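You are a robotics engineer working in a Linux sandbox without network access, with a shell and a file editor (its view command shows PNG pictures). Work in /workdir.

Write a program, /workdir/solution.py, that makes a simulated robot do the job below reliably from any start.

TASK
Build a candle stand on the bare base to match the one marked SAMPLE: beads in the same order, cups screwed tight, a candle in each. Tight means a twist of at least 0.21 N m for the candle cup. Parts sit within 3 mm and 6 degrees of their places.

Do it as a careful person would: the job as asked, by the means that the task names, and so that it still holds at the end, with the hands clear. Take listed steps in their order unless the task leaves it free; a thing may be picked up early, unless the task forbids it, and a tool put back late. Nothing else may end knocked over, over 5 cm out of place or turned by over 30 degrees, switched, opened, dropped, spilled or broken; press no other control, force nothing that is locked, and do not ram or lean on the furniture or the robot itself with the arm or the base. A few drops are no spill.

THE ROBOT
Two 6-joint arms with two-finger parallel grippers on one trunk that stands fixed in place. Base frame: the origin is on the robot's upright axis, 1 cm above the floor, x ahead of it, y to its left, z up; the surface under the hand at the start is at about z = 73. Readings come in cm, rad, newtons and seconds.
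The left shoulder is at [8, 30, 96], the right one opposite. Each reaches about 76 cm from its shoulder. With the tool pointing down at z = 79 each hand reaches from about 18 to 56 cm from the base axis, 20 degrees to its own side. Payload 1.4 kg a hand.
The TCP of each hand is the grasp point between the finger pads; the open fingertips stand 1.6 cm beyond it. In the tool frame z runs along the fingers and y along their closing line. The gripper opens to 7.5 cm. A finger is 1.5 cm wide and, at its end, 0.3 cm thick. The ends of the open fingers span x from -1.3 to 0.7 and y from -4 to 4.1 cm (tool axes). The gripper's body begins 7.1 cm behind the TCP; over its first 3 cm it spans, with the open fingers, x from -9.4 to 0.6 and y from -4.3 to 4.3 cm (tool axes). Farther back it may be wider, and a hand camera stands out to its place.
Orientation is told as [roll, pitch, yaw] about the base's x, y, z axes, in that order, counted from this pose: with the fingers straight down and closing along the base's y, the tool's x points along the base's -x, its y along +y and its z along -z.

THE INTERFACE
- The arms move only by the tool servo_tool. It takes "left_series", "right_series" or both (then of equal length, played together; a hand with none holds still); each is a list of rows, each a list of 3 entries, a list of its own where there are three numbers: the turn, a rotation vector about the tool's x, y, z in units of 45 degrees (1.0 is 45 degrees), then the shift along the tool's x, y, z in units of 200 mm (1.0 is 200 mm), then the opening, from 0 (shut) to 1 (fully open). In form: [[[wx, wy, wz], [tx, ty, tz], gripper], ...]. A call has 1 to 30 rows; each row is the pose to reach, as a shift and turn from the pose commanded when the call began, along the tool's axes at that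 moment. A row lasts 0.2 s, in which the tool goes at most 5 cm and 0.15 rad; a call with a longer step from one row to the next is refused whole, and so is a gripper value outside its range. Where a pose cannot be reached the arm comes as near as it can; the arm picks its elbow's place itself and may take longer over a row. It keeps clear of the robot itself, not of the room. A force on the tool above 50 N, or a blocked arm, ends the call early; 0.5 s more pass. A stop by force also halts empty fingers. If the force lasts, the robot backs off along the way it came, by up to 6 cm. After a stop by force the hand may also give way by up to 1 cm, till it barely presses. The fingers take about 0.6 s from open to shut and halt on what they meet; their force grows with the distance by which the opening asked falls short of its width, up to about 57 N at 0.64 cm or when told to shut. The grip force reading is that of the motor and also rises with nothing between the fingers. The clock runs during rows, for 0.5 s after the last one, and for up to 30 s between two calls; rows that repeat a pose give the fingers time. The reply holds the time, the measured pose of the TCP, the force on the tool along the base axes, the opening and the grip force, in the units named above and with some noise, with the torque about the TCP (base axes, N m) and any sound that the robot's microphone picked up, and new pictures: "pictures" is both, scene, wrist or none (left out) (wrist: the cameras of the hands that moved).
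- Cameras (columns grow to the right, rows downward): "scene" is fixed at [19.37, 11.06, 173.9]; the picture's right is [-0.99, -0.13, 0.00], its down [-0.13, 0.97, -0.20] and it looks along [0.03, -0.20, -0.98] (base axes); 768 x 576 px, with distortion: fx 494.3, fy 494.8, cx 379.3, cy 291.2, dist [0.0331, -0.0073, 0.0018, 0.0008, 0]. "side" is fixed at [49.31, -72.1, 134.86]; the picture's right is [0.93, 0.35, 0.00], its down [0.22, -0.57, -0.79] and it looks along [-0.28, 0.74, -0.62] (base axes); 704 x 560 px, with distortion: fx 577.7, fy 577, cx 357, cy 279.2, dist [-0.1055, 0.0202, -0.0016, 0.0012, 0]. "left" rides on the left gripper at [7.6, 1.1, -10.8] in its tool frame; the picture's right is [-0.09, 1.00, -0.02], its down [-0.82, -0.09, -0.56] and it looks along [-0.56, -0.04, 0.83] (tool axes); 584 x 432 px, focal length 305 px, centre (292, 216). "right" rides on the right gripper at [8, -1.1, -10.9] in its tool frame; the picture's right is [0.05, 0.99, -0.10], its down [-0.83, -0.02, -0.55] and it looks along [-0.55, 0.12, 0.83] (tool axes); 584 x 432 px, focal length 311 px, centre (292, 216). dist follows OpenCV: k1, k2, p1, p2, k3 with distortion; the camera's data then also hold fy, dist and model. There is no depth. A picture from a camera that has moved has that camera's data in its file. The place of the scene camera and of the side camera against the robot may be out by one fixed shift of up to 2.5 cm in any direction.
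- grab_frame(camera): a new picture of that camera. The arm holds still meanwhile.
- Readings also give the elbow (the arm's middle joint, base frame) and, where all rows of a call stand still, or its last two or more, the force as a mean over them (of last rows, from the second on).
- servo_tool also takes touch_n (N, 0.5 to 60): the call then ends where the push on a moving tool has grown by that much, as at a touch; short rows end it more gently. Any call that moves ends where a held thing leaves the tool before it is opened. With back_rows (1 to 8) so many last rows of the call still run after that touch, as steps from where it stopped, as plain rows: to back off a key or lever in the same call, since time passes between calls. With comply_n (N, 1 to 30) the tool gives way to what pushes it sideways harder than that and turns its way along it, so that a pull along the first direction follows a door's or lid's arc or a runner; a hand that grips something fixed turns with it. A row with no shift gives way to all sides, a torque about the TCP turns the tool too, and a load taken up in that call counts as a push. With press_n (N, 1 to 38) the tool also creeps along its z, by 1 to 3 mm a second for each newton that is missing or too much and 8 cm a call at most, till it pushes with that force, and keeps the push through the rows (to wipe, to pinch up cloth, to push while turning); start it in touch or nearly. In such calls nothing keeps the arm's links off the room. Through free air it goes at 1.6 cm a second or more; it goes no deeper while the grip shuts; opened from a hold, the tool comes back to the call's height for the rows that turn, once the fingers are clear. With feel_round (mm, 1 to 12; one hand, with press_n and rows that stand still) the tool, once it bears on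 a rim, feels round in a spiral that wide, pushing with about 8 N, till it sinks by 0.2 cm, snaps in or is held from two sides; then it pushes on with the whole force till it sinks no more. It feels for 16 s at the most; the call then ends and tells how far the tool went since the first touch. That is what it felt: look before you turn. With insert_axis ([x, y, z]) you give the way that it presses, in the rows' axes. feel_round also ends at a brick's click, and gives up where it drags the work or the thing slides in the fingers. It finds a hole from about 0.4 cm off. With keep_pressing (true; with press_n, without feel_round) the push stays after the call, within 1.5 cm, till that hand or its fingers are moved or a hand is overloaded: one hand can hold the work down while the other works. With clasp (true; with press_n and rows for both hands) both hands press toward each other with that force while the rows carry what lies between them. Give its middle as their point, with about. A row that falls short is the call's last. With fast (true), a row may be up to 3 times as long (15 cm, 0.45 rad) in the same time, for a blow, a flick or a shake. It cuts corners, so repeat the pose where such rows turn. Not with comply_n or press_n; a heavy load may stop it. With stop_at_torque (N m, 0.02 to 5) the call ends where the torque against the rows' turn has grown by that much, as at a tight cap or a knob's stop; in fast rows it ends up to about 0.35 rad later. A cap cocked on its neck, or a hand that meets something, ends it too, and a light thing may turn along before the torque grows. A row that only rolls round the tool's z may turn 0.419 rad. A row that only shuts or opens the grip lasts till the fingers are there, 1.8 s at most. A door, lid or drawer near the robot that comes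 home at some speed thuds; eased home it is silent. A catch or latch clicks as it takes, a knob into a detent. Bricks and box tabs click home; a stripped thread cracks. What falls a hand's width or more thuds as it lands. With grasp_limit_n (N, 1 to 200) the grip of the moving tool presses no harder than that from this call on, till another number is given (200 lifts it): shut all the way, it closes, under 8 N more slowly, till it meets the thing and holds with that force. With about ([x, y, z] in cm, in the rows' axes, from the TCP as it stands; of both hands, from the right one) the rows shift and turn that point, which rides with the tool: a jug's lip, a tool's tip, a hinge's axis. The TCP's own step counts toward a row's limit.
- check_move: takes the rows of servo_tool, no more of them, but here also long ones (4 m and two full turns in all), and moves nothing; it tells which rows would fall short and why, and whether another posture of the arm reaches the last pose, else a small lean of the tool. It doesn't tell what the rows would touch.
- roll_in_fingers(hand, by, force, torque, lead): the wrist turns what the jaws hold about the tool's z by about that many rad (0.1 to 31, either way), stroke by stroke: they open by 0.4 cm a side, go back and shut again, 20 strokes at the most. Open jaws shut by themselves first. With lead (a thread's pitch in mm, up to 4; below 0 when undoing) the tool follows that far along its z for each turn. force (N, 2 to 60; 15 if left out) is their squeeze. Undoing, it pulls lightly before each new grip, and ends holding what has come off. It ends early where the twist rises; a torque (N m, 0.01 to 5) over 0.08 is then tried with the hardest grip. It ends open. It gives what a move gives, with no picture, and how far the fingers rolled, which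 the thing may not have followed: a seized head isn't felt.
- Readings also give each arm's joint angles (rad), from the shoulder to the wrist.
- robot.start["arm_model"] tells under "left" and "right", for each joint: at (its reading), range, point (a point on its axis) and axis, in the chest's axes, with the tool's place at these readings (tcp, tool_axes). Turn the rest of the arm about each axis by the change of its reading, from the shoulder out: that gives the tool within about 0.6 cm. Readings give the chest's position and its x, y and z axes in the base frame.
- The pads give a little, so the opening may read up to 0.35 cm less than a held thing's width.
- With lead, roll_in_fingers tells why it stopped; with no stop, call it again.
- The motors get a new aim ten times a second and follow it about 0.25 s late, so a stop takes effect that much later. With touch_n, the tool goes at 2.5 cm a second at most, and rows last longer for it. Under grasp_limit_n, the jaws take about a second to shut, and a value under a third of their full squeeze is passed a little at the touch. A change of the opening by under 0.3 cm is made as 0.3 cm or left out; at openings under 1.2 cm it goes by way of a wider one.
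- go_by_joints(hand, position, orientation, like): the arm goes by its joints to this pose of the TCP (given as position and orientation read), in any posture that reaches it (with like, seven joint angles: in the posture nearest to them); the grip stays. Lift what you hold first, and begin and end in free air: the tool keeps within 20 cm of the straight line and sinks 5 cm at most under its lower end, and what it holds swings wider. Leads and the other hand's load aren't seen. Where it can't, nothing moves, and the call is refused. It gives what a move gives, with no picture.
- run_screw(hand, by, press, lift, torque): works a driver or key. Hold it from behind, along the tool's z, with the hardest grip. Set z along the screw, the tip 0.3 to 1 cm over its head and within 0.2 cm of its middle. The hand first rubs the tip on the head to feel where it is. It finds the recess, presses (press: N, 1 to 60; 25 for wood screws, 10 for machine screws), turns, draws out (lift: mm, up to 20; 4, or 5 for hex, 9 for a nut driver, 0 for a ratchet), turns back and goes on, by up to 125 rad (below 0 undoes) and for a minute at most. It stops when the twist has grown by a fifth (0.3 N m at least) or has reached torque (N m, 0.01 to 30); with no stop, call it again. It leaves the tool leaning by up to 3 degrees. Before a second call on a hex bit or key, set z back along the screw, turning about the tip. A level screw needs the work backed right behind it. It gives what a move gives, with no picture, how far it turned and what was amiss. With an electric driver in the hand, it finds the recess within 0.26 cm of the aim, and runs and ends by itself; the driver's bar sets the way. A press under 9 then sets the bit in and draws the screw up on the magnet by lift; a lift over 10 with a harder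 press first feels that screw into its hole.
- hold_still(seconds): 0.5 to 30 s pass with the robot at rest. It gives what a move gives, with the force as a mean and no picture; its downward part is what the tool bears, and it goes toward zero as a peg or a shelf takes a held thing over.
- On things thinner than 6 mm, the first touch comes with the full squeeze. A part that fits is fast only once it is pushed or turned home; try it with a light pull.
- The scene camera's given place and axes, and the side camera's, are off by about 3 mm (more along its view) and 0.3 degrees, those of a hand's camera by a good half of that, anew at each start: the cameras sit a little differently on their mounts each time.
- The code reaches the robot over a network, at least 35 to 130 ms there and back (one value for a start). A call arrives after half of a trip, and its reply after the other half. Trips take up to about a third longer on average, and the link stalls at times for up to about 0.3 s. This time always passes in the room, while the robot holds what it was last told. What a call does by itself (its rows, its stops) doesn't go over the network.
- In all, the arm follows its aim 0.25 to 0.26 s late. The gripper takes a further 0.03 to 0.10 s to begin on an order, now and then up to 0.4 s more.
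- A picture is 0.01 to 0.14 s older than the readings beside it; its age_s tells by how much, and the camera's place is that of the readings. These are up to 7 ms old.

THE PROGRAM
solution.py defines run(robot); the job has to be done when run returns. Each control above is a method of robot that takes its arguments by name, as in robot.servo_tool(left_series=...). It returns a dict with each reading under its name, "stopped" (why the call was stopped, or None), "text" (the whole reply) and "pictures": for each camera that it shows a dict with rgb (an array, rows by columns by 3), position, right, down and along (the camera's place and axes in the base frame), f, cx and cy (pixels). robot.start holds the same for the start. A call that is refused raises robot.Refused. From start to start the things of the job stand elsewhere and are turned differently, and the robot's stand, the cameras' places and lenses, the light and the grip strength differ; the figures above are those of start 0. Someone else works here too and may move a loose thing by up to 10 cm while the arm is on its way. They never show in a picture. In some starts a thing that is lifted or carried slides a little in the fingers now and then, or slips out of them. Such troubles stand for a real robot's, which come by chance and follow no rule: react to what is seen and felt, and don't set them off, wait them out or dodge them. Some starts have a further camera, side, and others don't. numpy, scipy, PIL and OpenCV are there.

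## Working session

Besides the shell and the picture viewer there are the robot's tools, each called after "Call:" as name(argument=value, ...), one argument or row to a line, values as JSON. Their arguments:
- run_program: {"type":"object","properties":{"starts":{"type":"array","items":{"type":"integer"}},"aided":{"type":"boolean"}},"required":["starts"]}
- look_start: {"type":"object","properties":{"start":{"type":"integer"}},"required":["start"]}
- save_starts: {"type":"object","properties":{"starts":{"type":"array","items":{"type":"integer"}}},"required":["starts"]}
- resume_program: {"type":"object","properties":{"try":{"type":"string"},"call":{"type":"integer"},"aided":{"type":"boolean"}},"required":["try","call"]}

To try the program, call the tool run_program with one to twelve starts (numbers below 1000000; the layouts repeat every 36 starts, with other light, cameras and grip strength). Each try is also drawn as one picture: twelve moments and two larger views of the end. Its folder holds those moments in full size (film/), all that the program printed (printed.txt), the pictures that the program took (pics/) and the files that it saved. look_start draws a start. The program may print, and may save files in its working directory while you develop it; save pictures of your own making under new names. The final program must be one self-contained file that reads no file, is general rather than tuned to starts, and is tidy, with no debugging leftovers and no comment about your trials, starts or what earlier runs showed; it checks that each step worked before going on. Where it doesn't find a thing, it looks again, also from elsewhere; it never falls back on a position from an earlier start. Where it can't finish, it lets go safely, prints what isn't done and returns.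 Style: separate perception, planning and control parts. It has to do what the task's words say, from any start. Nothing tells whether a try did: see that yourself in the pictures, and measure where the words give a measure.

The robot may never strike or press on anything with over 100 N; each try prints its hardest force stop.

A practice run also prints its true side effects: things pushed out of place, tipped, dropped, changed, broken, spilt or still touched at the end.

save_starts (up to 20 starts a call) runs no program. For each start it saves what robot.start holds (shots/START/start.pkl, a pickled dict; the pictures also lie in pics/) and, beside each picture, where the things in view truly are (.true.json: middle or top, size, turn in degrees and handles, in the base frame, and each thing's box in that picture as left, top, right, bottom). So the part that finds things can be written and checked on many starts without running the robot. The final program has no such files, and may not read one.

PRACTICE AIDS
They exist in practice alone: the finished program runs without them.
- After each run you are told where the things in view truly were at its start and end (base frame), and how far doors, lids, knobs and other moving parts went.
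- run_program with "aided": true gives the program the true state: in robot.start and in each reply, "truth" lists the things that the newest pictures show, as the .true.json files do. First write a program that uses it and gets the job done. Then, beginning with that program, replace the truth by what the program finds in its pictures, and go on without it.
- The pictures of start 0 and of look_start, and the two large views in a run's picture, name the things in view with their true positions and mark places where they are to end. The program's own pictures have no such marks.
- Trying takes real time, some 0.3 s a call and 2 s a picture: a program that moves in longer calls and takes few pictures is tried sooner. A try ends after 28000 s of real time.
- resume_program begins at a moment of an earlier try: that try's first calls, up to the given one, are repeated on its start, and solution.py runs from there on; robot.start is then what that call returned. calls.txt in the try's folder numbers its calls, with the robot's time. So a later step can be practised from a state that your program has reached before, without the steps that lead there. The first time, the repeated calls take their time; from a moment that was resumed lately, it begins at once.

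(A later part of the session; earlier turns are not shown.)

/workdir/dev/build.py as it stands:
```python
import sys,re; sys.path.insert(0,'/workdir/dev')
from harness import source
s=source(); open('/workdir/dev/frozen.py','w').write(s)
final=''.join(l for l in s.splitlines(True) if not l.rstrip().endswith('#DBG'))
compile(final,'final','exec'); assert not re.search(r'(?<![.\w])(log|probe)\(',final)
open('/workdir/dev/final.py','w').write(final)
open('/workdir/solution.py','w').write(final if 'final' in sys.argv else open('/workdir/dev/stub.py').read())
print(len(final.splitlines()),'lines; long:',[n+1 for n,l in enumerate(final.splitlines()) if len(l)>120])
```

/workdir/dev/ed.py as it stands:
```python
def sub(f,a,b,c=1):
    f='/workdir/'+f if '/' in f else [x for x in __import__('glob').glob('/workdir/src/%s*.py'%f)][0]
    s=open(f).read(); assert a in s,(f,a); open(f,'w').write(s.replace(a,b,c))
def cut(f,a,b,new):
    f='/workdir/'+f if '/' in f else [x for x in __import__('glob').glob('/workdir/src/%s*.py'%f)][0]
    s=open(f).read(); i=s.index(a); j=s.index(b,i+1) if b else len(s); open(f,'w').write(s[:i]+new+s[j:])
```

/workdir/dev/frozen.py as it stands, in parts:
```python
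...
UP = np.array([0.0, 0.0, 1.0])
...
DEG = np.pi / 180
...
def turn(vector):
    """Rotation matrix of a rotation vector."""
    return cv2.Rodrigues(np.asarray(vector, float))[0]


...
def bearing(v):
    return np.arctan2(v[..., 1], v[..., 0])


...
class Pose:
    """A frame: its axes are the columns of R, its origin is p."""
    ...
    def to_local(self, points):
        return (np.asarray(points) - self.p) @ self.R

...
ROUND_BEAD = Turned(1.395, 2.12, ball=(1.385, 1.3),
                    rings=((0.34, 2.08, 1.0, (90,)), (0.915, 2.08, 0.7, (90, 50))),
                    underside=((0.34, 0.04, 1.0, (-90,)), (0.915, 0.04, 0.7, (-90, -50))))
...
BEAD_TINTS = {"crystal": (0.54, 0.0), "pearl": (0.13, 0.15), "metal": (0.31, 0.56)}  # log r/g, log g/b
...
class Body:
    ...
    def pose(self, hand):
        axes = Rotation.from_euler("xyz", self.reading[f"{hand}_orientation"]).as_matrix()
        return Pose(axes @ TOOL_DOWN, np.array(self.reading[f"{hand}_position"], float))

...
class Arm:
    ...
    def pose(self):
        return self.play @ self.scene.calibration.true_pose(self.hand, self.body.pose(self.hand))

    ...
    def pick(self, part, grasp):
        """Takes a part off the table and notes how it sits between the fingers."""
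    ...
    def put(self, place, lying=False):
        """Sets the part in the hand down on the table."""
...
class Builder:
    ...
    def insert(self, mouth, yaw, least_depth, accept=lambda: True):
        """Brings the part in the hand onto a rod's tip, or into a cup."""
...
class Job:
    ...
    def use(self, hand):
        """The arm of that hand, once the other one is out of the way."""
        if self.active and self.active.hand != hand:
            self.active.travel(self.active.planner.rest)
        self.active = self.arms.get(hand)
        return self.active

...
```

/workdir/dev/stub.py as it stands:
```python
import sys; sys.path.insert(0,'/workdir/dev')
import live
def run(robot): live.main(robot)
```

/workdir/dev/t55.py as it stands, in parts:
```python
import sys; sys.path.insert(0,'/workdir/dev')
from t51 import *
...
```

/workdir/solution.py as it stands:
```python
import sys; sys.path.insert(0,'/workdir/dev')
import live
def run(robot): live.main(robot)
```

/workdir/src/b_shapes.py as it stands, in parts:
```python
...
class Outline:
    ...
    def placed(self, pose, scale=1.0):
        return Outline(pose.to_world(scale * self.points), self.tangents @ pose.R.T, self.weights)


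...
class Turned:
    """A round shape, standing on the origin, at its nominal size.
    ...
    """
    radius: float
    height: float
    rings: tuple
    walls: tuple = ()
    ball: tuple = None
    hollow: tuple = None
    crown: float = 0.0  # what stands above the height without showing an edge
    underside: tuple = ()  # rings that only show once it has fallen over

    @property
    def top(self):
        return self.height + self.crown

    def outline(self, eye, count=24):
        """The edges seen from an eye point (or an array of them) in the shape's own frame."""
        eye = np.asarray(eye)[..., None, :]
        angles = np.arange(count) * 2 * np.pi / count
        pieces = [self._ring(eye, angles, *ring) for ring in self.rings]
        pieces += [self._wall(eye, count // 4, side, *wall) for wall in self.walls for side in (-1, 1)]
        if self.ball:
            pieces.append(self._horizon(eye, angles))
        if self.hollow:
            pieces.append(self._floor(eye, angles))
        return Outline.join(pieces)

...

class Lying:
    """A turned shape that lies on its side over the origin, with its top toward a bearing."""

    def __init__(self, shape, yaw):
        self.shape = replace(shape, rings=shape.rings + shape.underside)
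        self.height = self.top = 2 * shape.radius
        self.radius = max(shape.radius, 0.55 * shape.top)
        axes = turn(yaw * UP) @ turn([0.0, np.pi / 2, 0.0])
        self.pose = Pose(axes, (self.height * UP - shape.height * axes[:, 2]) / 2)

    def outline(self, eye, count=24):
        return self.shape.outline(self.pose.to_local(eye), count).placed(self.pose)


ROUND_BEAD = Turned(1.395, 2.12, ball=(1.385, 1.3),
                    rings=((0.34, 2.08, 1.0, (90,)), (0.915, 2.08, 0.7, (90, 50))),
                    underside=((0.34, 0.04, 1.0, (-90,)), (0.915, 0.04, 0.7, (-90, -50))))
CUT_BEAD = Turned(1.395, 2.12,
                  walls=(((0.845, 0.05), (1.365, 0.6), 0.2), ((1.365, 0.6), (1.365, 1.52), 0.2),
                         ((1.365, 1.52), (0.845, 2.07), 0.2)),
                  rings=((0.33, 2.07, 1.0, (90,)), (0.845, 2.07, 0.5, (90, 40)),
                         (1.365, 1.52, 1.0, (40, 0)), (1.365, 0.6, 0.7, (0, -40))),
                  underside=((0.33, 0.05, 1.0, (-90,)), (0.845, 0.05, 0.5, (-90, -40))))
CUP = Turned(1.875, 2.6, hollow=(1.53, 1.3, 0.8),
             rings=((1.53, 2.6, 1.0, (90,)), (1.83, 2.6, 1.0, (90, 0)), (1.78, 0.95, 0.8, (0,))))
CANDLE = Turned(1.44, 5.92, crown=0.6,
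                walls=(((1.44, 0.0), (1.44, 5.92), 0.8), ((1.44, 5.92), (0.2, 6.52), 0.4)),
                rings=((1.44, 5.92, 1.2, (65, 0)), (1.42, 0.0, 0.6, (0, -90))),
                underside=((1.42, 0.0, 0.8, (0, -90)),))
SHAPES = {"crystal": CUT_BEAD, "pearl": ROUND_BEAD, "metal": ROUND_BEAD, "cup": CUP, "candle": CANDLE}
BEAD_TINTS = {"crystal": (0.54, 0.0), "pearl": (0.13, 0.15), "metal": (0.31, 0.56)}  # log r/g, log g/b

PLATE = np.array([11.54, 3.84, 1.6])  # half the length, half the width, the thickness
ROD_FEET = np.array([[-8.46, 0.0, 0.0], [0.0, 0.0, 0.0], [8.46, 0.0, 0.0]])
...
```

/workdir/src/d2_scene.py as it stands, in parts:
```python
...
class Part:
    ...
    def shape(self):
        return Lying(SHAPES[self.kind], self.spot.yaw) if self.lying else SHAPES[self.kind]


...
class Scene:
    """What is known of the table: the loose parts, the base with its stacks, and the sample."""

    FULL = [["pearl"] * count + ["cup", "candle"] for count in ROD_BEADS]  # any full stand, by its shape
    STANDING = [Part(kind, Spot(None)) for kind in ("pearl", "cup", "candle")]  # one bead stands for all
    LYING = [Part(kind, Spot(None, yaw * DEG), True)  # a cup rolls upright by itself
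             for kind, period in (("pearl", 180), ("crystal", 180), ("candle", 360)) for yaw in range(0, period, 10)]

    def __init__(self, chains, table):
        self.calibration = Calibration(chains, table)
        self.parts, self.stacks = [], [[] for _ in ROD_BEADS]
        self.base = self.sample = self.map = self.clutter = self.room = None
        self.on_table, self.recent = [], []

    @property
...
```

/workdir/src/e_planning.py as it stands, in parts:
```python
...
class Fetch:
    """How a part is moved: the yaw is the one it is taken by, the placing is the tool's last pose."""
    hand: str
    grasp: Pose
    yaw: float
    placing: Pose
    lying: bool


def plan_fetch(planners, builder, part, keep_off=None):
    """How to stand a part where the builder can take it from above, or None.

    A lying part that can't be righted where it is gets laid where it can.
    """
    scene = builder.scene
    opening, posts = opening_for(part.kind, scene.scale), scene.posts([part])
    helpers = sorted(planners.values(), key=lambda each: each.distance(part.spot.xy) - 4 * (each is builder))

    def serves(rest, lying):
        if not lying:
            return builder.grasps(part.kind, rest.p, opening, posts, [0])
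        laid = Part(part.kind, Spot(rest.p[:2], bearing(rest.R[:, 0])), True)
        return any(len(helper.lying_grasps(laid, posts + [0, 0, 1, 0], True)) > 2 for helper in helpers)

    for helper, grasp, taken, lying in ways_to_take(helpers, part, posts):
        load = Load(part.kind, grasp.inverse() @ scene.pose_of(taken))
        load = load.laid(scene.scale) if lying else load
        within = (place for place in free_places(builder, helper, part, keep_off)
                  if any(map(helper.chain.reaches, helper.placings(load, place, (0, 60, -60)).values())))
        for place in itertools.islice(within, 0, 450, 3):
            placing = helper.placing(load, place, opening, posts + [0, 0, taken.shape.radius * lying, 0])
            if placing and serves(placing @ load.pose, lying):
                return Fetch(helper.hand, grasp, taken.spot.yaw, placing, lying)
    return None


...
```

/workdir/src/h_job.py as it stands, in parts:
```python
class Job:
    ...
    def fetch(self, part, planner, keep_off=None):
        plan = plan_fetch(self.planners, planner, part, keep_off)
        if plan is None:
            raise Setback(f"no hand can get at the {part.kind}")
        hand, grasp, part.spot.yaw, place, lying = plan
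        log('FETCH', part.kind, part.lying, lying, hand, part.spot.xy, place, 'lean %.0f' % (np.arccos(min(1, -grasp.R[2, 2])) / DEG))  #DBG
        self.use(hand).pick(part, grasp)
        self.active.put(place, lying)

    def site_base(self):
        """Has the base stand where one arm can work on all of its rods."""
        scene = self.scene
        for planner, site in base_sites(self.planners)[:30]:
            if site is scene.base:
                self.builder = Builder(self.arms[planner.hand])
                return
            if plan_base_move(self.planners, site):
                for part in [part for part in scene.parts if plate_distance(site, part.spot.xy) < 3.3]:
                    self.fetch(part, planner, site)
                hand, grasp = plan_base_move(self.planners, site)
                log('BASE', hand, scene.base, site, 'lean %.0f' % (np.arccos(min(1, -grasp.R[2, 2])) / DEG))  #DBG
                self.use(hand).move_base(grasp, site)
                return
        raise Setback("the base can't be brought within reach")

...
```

View /workdir/view/a.png

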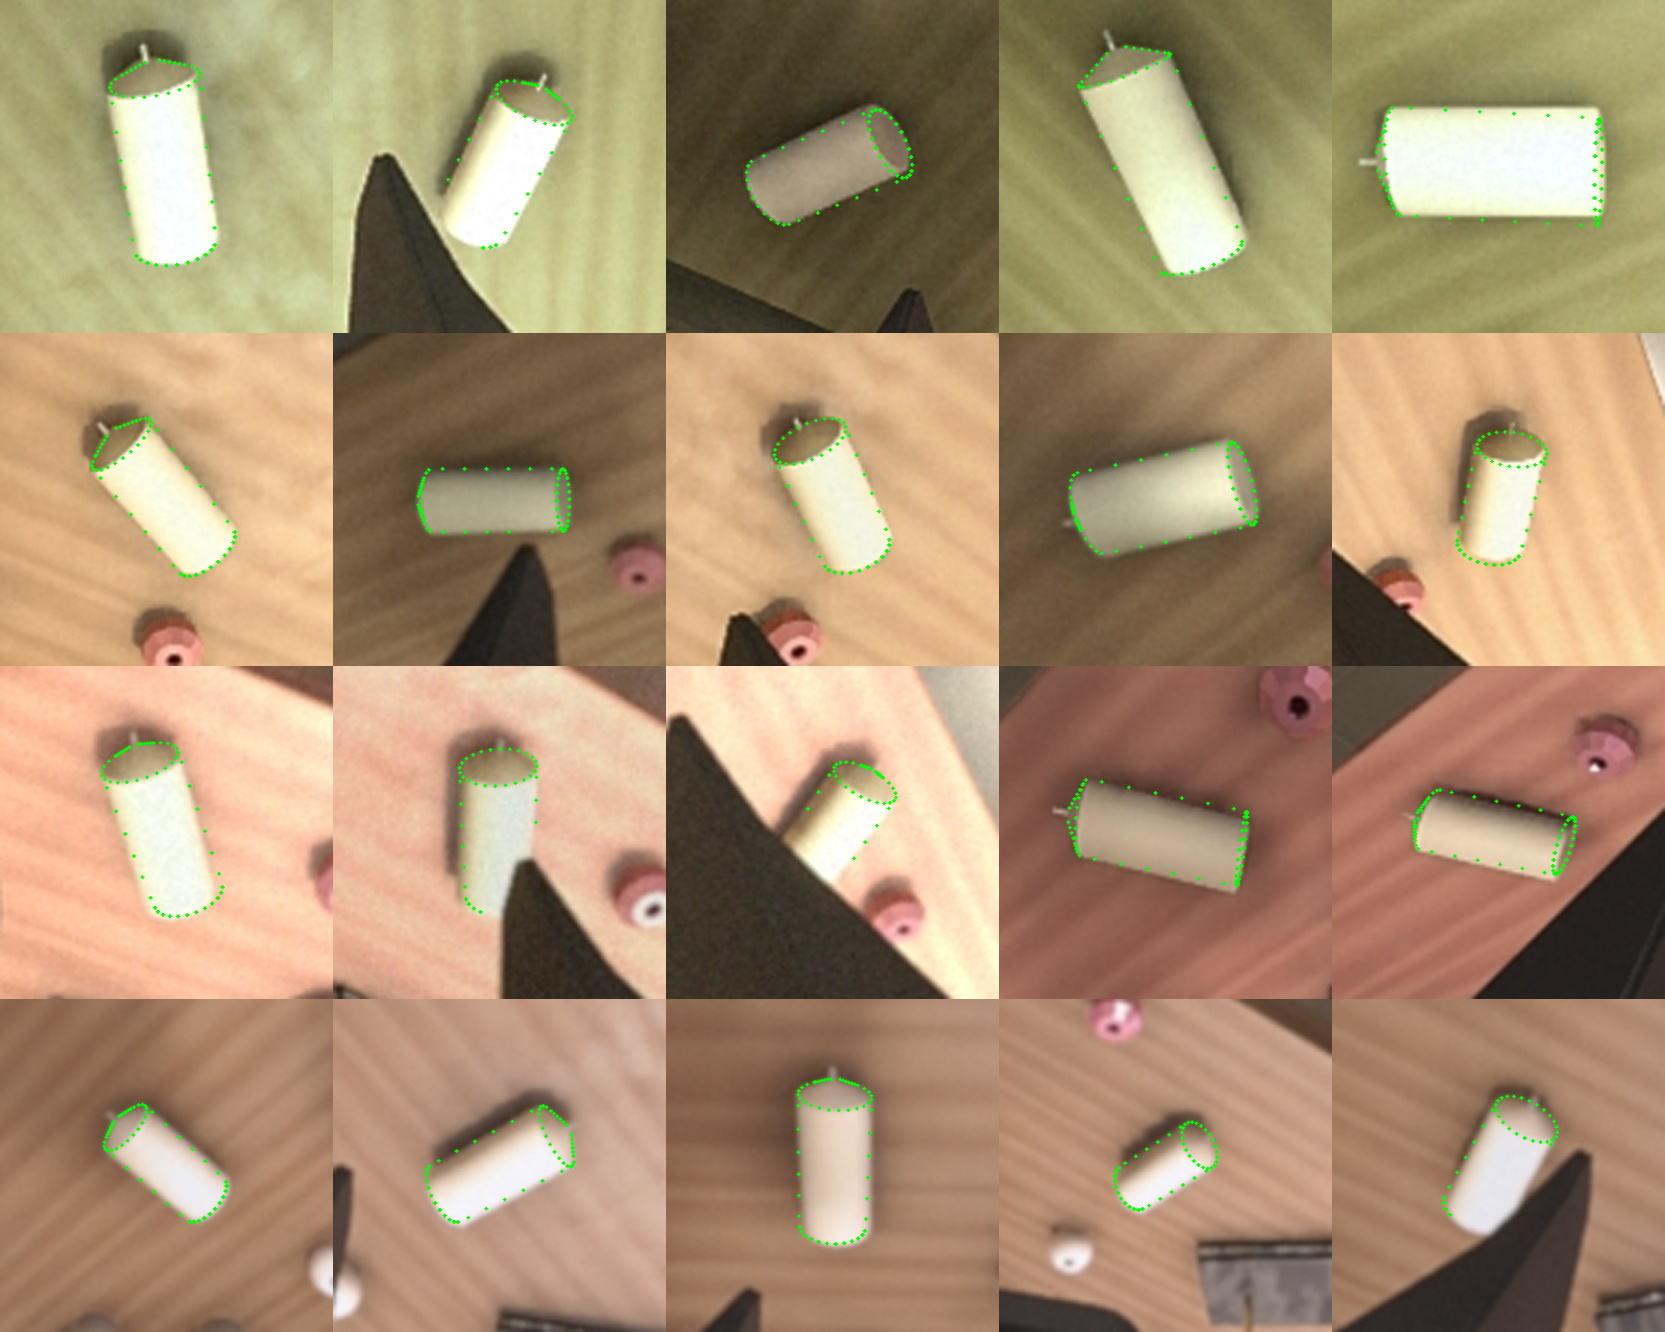

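```bash
cd /workdir && cat > /tmp/e.py <<'E'
import sys; sys.path.insert(0,'/workdir/dev')
from ed import *
sub('b_','''    underside: tuple = ()  # rings that only show once it has fallen over
''','')
sub('b_','''    def outline(self, eye, count=24):
        """The edges seen''','''    def adding(self, rings, walls=()):
        return replace(self, rings=self.rings + rings, walls=self.walls + walls)

    def outline(self, eye, count=24):
        """The edges seen''')
cut('b_','class Lying:','BEAD_TINTS = ','''ROUND_BEAD = Turned(1.395, 2.12, ball=(1.385, 1.3),
                    rings=((0.34, 2.08, 1.0, (90,)), (0.915, 2.08, 0.7, (90, 50))))
CUT_BEAD = Turned(1.395, 2.12,
                  walls=(((0.845, 0.05), (1.365, 0.6), 0.2), ((1.365, 0.6), (1.365, 1.52), 0.2),
                         ((1.365, 1.52), (0.845, 2.07), 0.2)),
                  rings=((0.33, 2.07, 1.0, (90,)), (0.845, 2.07, 0.5, (90, 40)),
                         (1.365, 1.52, 1.0, (40, 0)), (1.365, 0.6, 0.7, (0, -40))))
CUP = Turned(1.875, 2.6, hollow=(1.53, 1.3, 0.8),
             rings=((1.53, 2.6, 1.0, (90,)), (1.83, 2.6, 1.0, (90, 0)), (1.78, 0.95, 0.8, (0,))))
CANDLE = Turned(1.44, 5.92, crown=0.6,
                walls=(((1.44, 0.0), (1.44, 5.92), 0.8), ((1.44, 5.92), (0.2, 6.52), 0.4)),
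                rings=((1.44, 5.92, 1.2, (65, 0)), (1.42, 0.0, 0.6, (0, -90))))
SHAPES = {"crystal": CUT_BEAD, "pearl": ROUND_BEAD, "metal": ROUND_BEAD, "cup": CUP, "candle": CANDLE}
''')
sub('b_','''PLATE = np.array(''','''
class Lying:
    """A turned shape that lies on its side over the origin, with its top toward a bearing."""

    # the shapes with their undersides and the candle's wick; a cup rolls upright by itself
    WHOLE = {ROUND_BEAD: ROUND_BEAD.adding(((0.34, 0.04, 1.0, (-90,)), (0.915, 0.04, 0.7, (-90, -50)))),
             CUT_BEAD: CUT_BEAD.adding(((0.33, 0.05, 1.0, (-90,)), (0.845, 0.05, 0.5, (-90, -40)))),
             CANDLE: CANDLE.adding(((1.42, 0.0, 0.8, (0, -90)),), (((0.09, 6.6), (0.09, 7.1), 0.6),))}

    def __init__(self, shape, yaw):
        self.shape = self.WHOLE[shape]
        self.height = self.top = 2 * shape.radius
        self.radius = max(shape.radius, 0.55 * shape.top)
        axes = turn(yaw * UP) @ turn([0.0, np.pi / 2, 0.0])
        self.pose = Pose(axes, (self.height * UP - shape.height * axes[:, 2]) / 2)

    def outline(self, eye, count=24):
        return self.shape.outline(self.pose.to_local(eye), count).placed(self.pose)


PLATE = np.array(''')
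sub('d2','''True)  # a cup rolls upright by itself
             for kind, period in (("pearl", 180), ("crystal", 180), ("candle", 360)) for yaw in range(0, period, 10)]''','''True) for kind in ("pearl", "crystal", "candle")
             for yaw in (range(0, 180, 10) if kind in BEAD_TINTS else range(0, 360, 5))]''')
sub('e_','''the yaw is the one it is taken by, the placing is the tool's last pose."""''','''the yaw is the one that it is taken by; it may be laid on its place."""''')
sub('e_','    placing: Pose\n','    place: np.ndarray\n')
sub('e_','taken.spot.yaw, placing, lying)','taken.spot.yaw, place, lying)')
cut('h_','        hand, grasp, part.spot.yaw, place, lying = plan','    def site_base','''        part.spot.yaw = plan.yaw
        log('FETCH', part.kind, part.lying, plan.lying, plan.hand, part.spot.xy, plan.place, 'lean %.0f' % (np.arccos(min(1, -plan.grasp.R[2, 2])) / DEG))  #DBG
        self.use(plan.hand).pick(part, plan.grasp)
        self.active.put(plan.place, plan.lying)

''')
E
python3 /tmp/e.py; python3 dev/t55.py; python3 dev/build.py; echo "024_start4 880 survey" >> dev/resume.txt; grep "step #" runs/024_start4/out.txt | tail -7 | tr '\n' ' '
```

```text
runs/024_start4 880 245.00000000000003 0.52 0.43
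runs/022_start17 234 239.99999999999997 0.47 0.43
runs/022_start18 197 215.0 0.51 0.42
runs/022_start16 180 185.0 0.49 0.43
2297 lines; long: [942, 1032, 1141, 1188, 1387, 1411, 1447, 1837, 2039, 2057]
step #794 step #813 step #814 step #880 step #946 step #1012 step #1078 
```

Call:
resume_program(
  try="022_start17",
  call=234,
  aided=true,
)

```text
start 17: the program ran to its end; ended at 1722 s after 777 calls; force stops 0; side effects: none; picture: runs/025_start17/film.png
truly, at the start (base frame, cm): bare stand base middle [42.6, 9.1, 78.6], turned -80.0 degrees; crystal bead middle [34.2, 37.1, 74.4], turned -169.0 degrees; pearl bead middle [45.1, 27.1, 74.4], turned 111.0 degrees; wax candle middle [27.1, -9.1, 76.5], turned -36.0 degrees; metal bead middle [51.1, 14.2, 74.4], turned 137.0 degrees; pearl bead middle [56.1, 26.9, 74.4], turned -52.0 degrees; crystal bead middle [33.9, 28.9, 74.4], turned -7.0 degrees; metal bead middle [36.2, -11.4, 74.4], turned -29.0 degrees; wax candle middle [56.9, -21.2, 76.5], turned 172.0 degrees; crystal bead middle [35.1, -2.1, 74.4], turned -89.0 degrees; pearl bead middle [38.4, 24.5, 74.4], turned -20.0 degrees; wax candle middle [52.8, 8.8, 76.5], turned -70.0 degrees; candle cup middle [61.6, 9.7, 74.6], turned -9.0 degrees; candle cup middle [46.7, -7.0, 74.6], turned 100.0 degrees; candle cup middle [44.4, 33.8, 74.6], turned -177.0 degrees; earring box middle [39.7, 59.3, 74.3], turned -116.0 degrees
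truly, at the end (base frame, cm): bare stand base middle [37.4, 11.2, 78.6], turned -46.0 degrees; crystal bead middle [43.0, 5.4, 76.0], turned 146.0 degrees; pearl bead middle [31.8, 17.0, 78.1], turned 144.0 degrees; wax candle middle [31.7, 17.0, 83.4], turned -45.0 degrees; metal bead middle [37.4, 11.2, 76.0], turned 53.0 degrees; pearl bead middle [37.4, 11.2, 78.1], turned 76.0 degrees; crystal bead middle [37.4, 11.2, 80.1], turned -119.0 degrees; metal bead middle [37.3, 11.1, 82.1], turned -106.0 degrees; wax candle middle [37.4, 11.2, 87.5], turned -111.0 degrees; crystal bead middle [31.7, 17.1, 76.0], turned -34.0 degrees; pearl bead middle [43.1, 5.3, 78.1], turned -42.0 degrees; wax candle middle [43.0, 5.3, 83.4], turned 10.0 degrees; candle cup middle [37.4, 11.2, 84.4], turned 146.0 degrees; candle cup middle [31.7, 17.0, 80.3], turned -127.0 degrees; candle cup middle [43.0, 5.3, 80.3], turned -92.0 degrees; earring box middle [39.7, 59.3, 74.3], turned -116.0 degrees
Done: the stand matches the sample.
```

```bash
cd /workdir; grep -E "^(FETCH|BASE|SETBACK|SURVEY|END)|TEXT|SWUNG|twist" runs/025_start17/out.txt | cut -c1-220; cat solution.py; diff <(cat src/*.py | md5sum) <(echo) >/dev/null; python3 dev/build.py
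```

```text
SURVEY #300 14 ca0.74 ca0.74 cr0.58 cr0.58 me0.54 pe0.54 pe0.54 cu0.51 cu0.47 cu0.45 ca0.48 <239 [28.7  -5.65]> cr0.41 <119 [33.35 29.  ]> pe0.38 <150 [50.9  29.45]> me0.38 <59 [ 35.9  -11.95]> cpcc/mpcmcc/cpcc tb 73.16 
BASE left Spot(xy=array([42.47,  9.01]), yaw=np.float64(1.752418859699361)) Spot(xy=array([36.8, 11. ]), yaw=np.float64(2.2760176352976598)) lean 0
FETCH pearl True False left [50.67 29.47] [44.   29.   73.38] lean 51
FETCH crystal True False left [33.43 29.13] [33.2  29.   73.28] lean 35
FETCH metal True False right [ 35.96 -11.8 ] [36.8  -2.2  73.41] lean 31
  #623 TEXT ['stopped in row 28 (left hand): the torque grew by the amount asked; the commanded pose is now the measured one']
  #633 TEXT ['stopped in row 2 (left hand): the torque grew by the amount asked; the commanded pose is now the measured one']
  twist 0.39 friction 0.07
FETCH cup False False right [47.87 -7.04] [36.8  -2.2  73.02] lean 0
  #777 TEXT ['stopped in row 4 (left hand): the torque grew by the amount asked; the commanded pose is now the measured one']
  twist 0.36 friction 0.06
FETCH cup False False left [61.21  9.54] [48.8  15.8  73.74] lean 28
  #866 TEXT ['stopped in row 29 (left hand): the torque grew by the amount asked; the commanded pose is now the measured one']
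  #876 TEXT ['stopped in row 2 (left hand): the torque grew by the amount asked; the commanded pose is now the measured one']
  twist 0.36 friction 0.06
FETCH candle True False right [28.55 -5.42] [28.4  -5.8  73.32] lean 51
FETCH candle False False right [ 56.83 -21.42] [36.8  -3.4  73.34] lean 0
END calls 1011 t 1722 real 1836
import sys; sys.path.insert(0,'/workdir/dev')
import live
def run(robot): live.main(robot)
2297 lines; long: [942, 1032, 1141, 1188, 1387, 1411, 1447, 1837, 2039, 2057]
```

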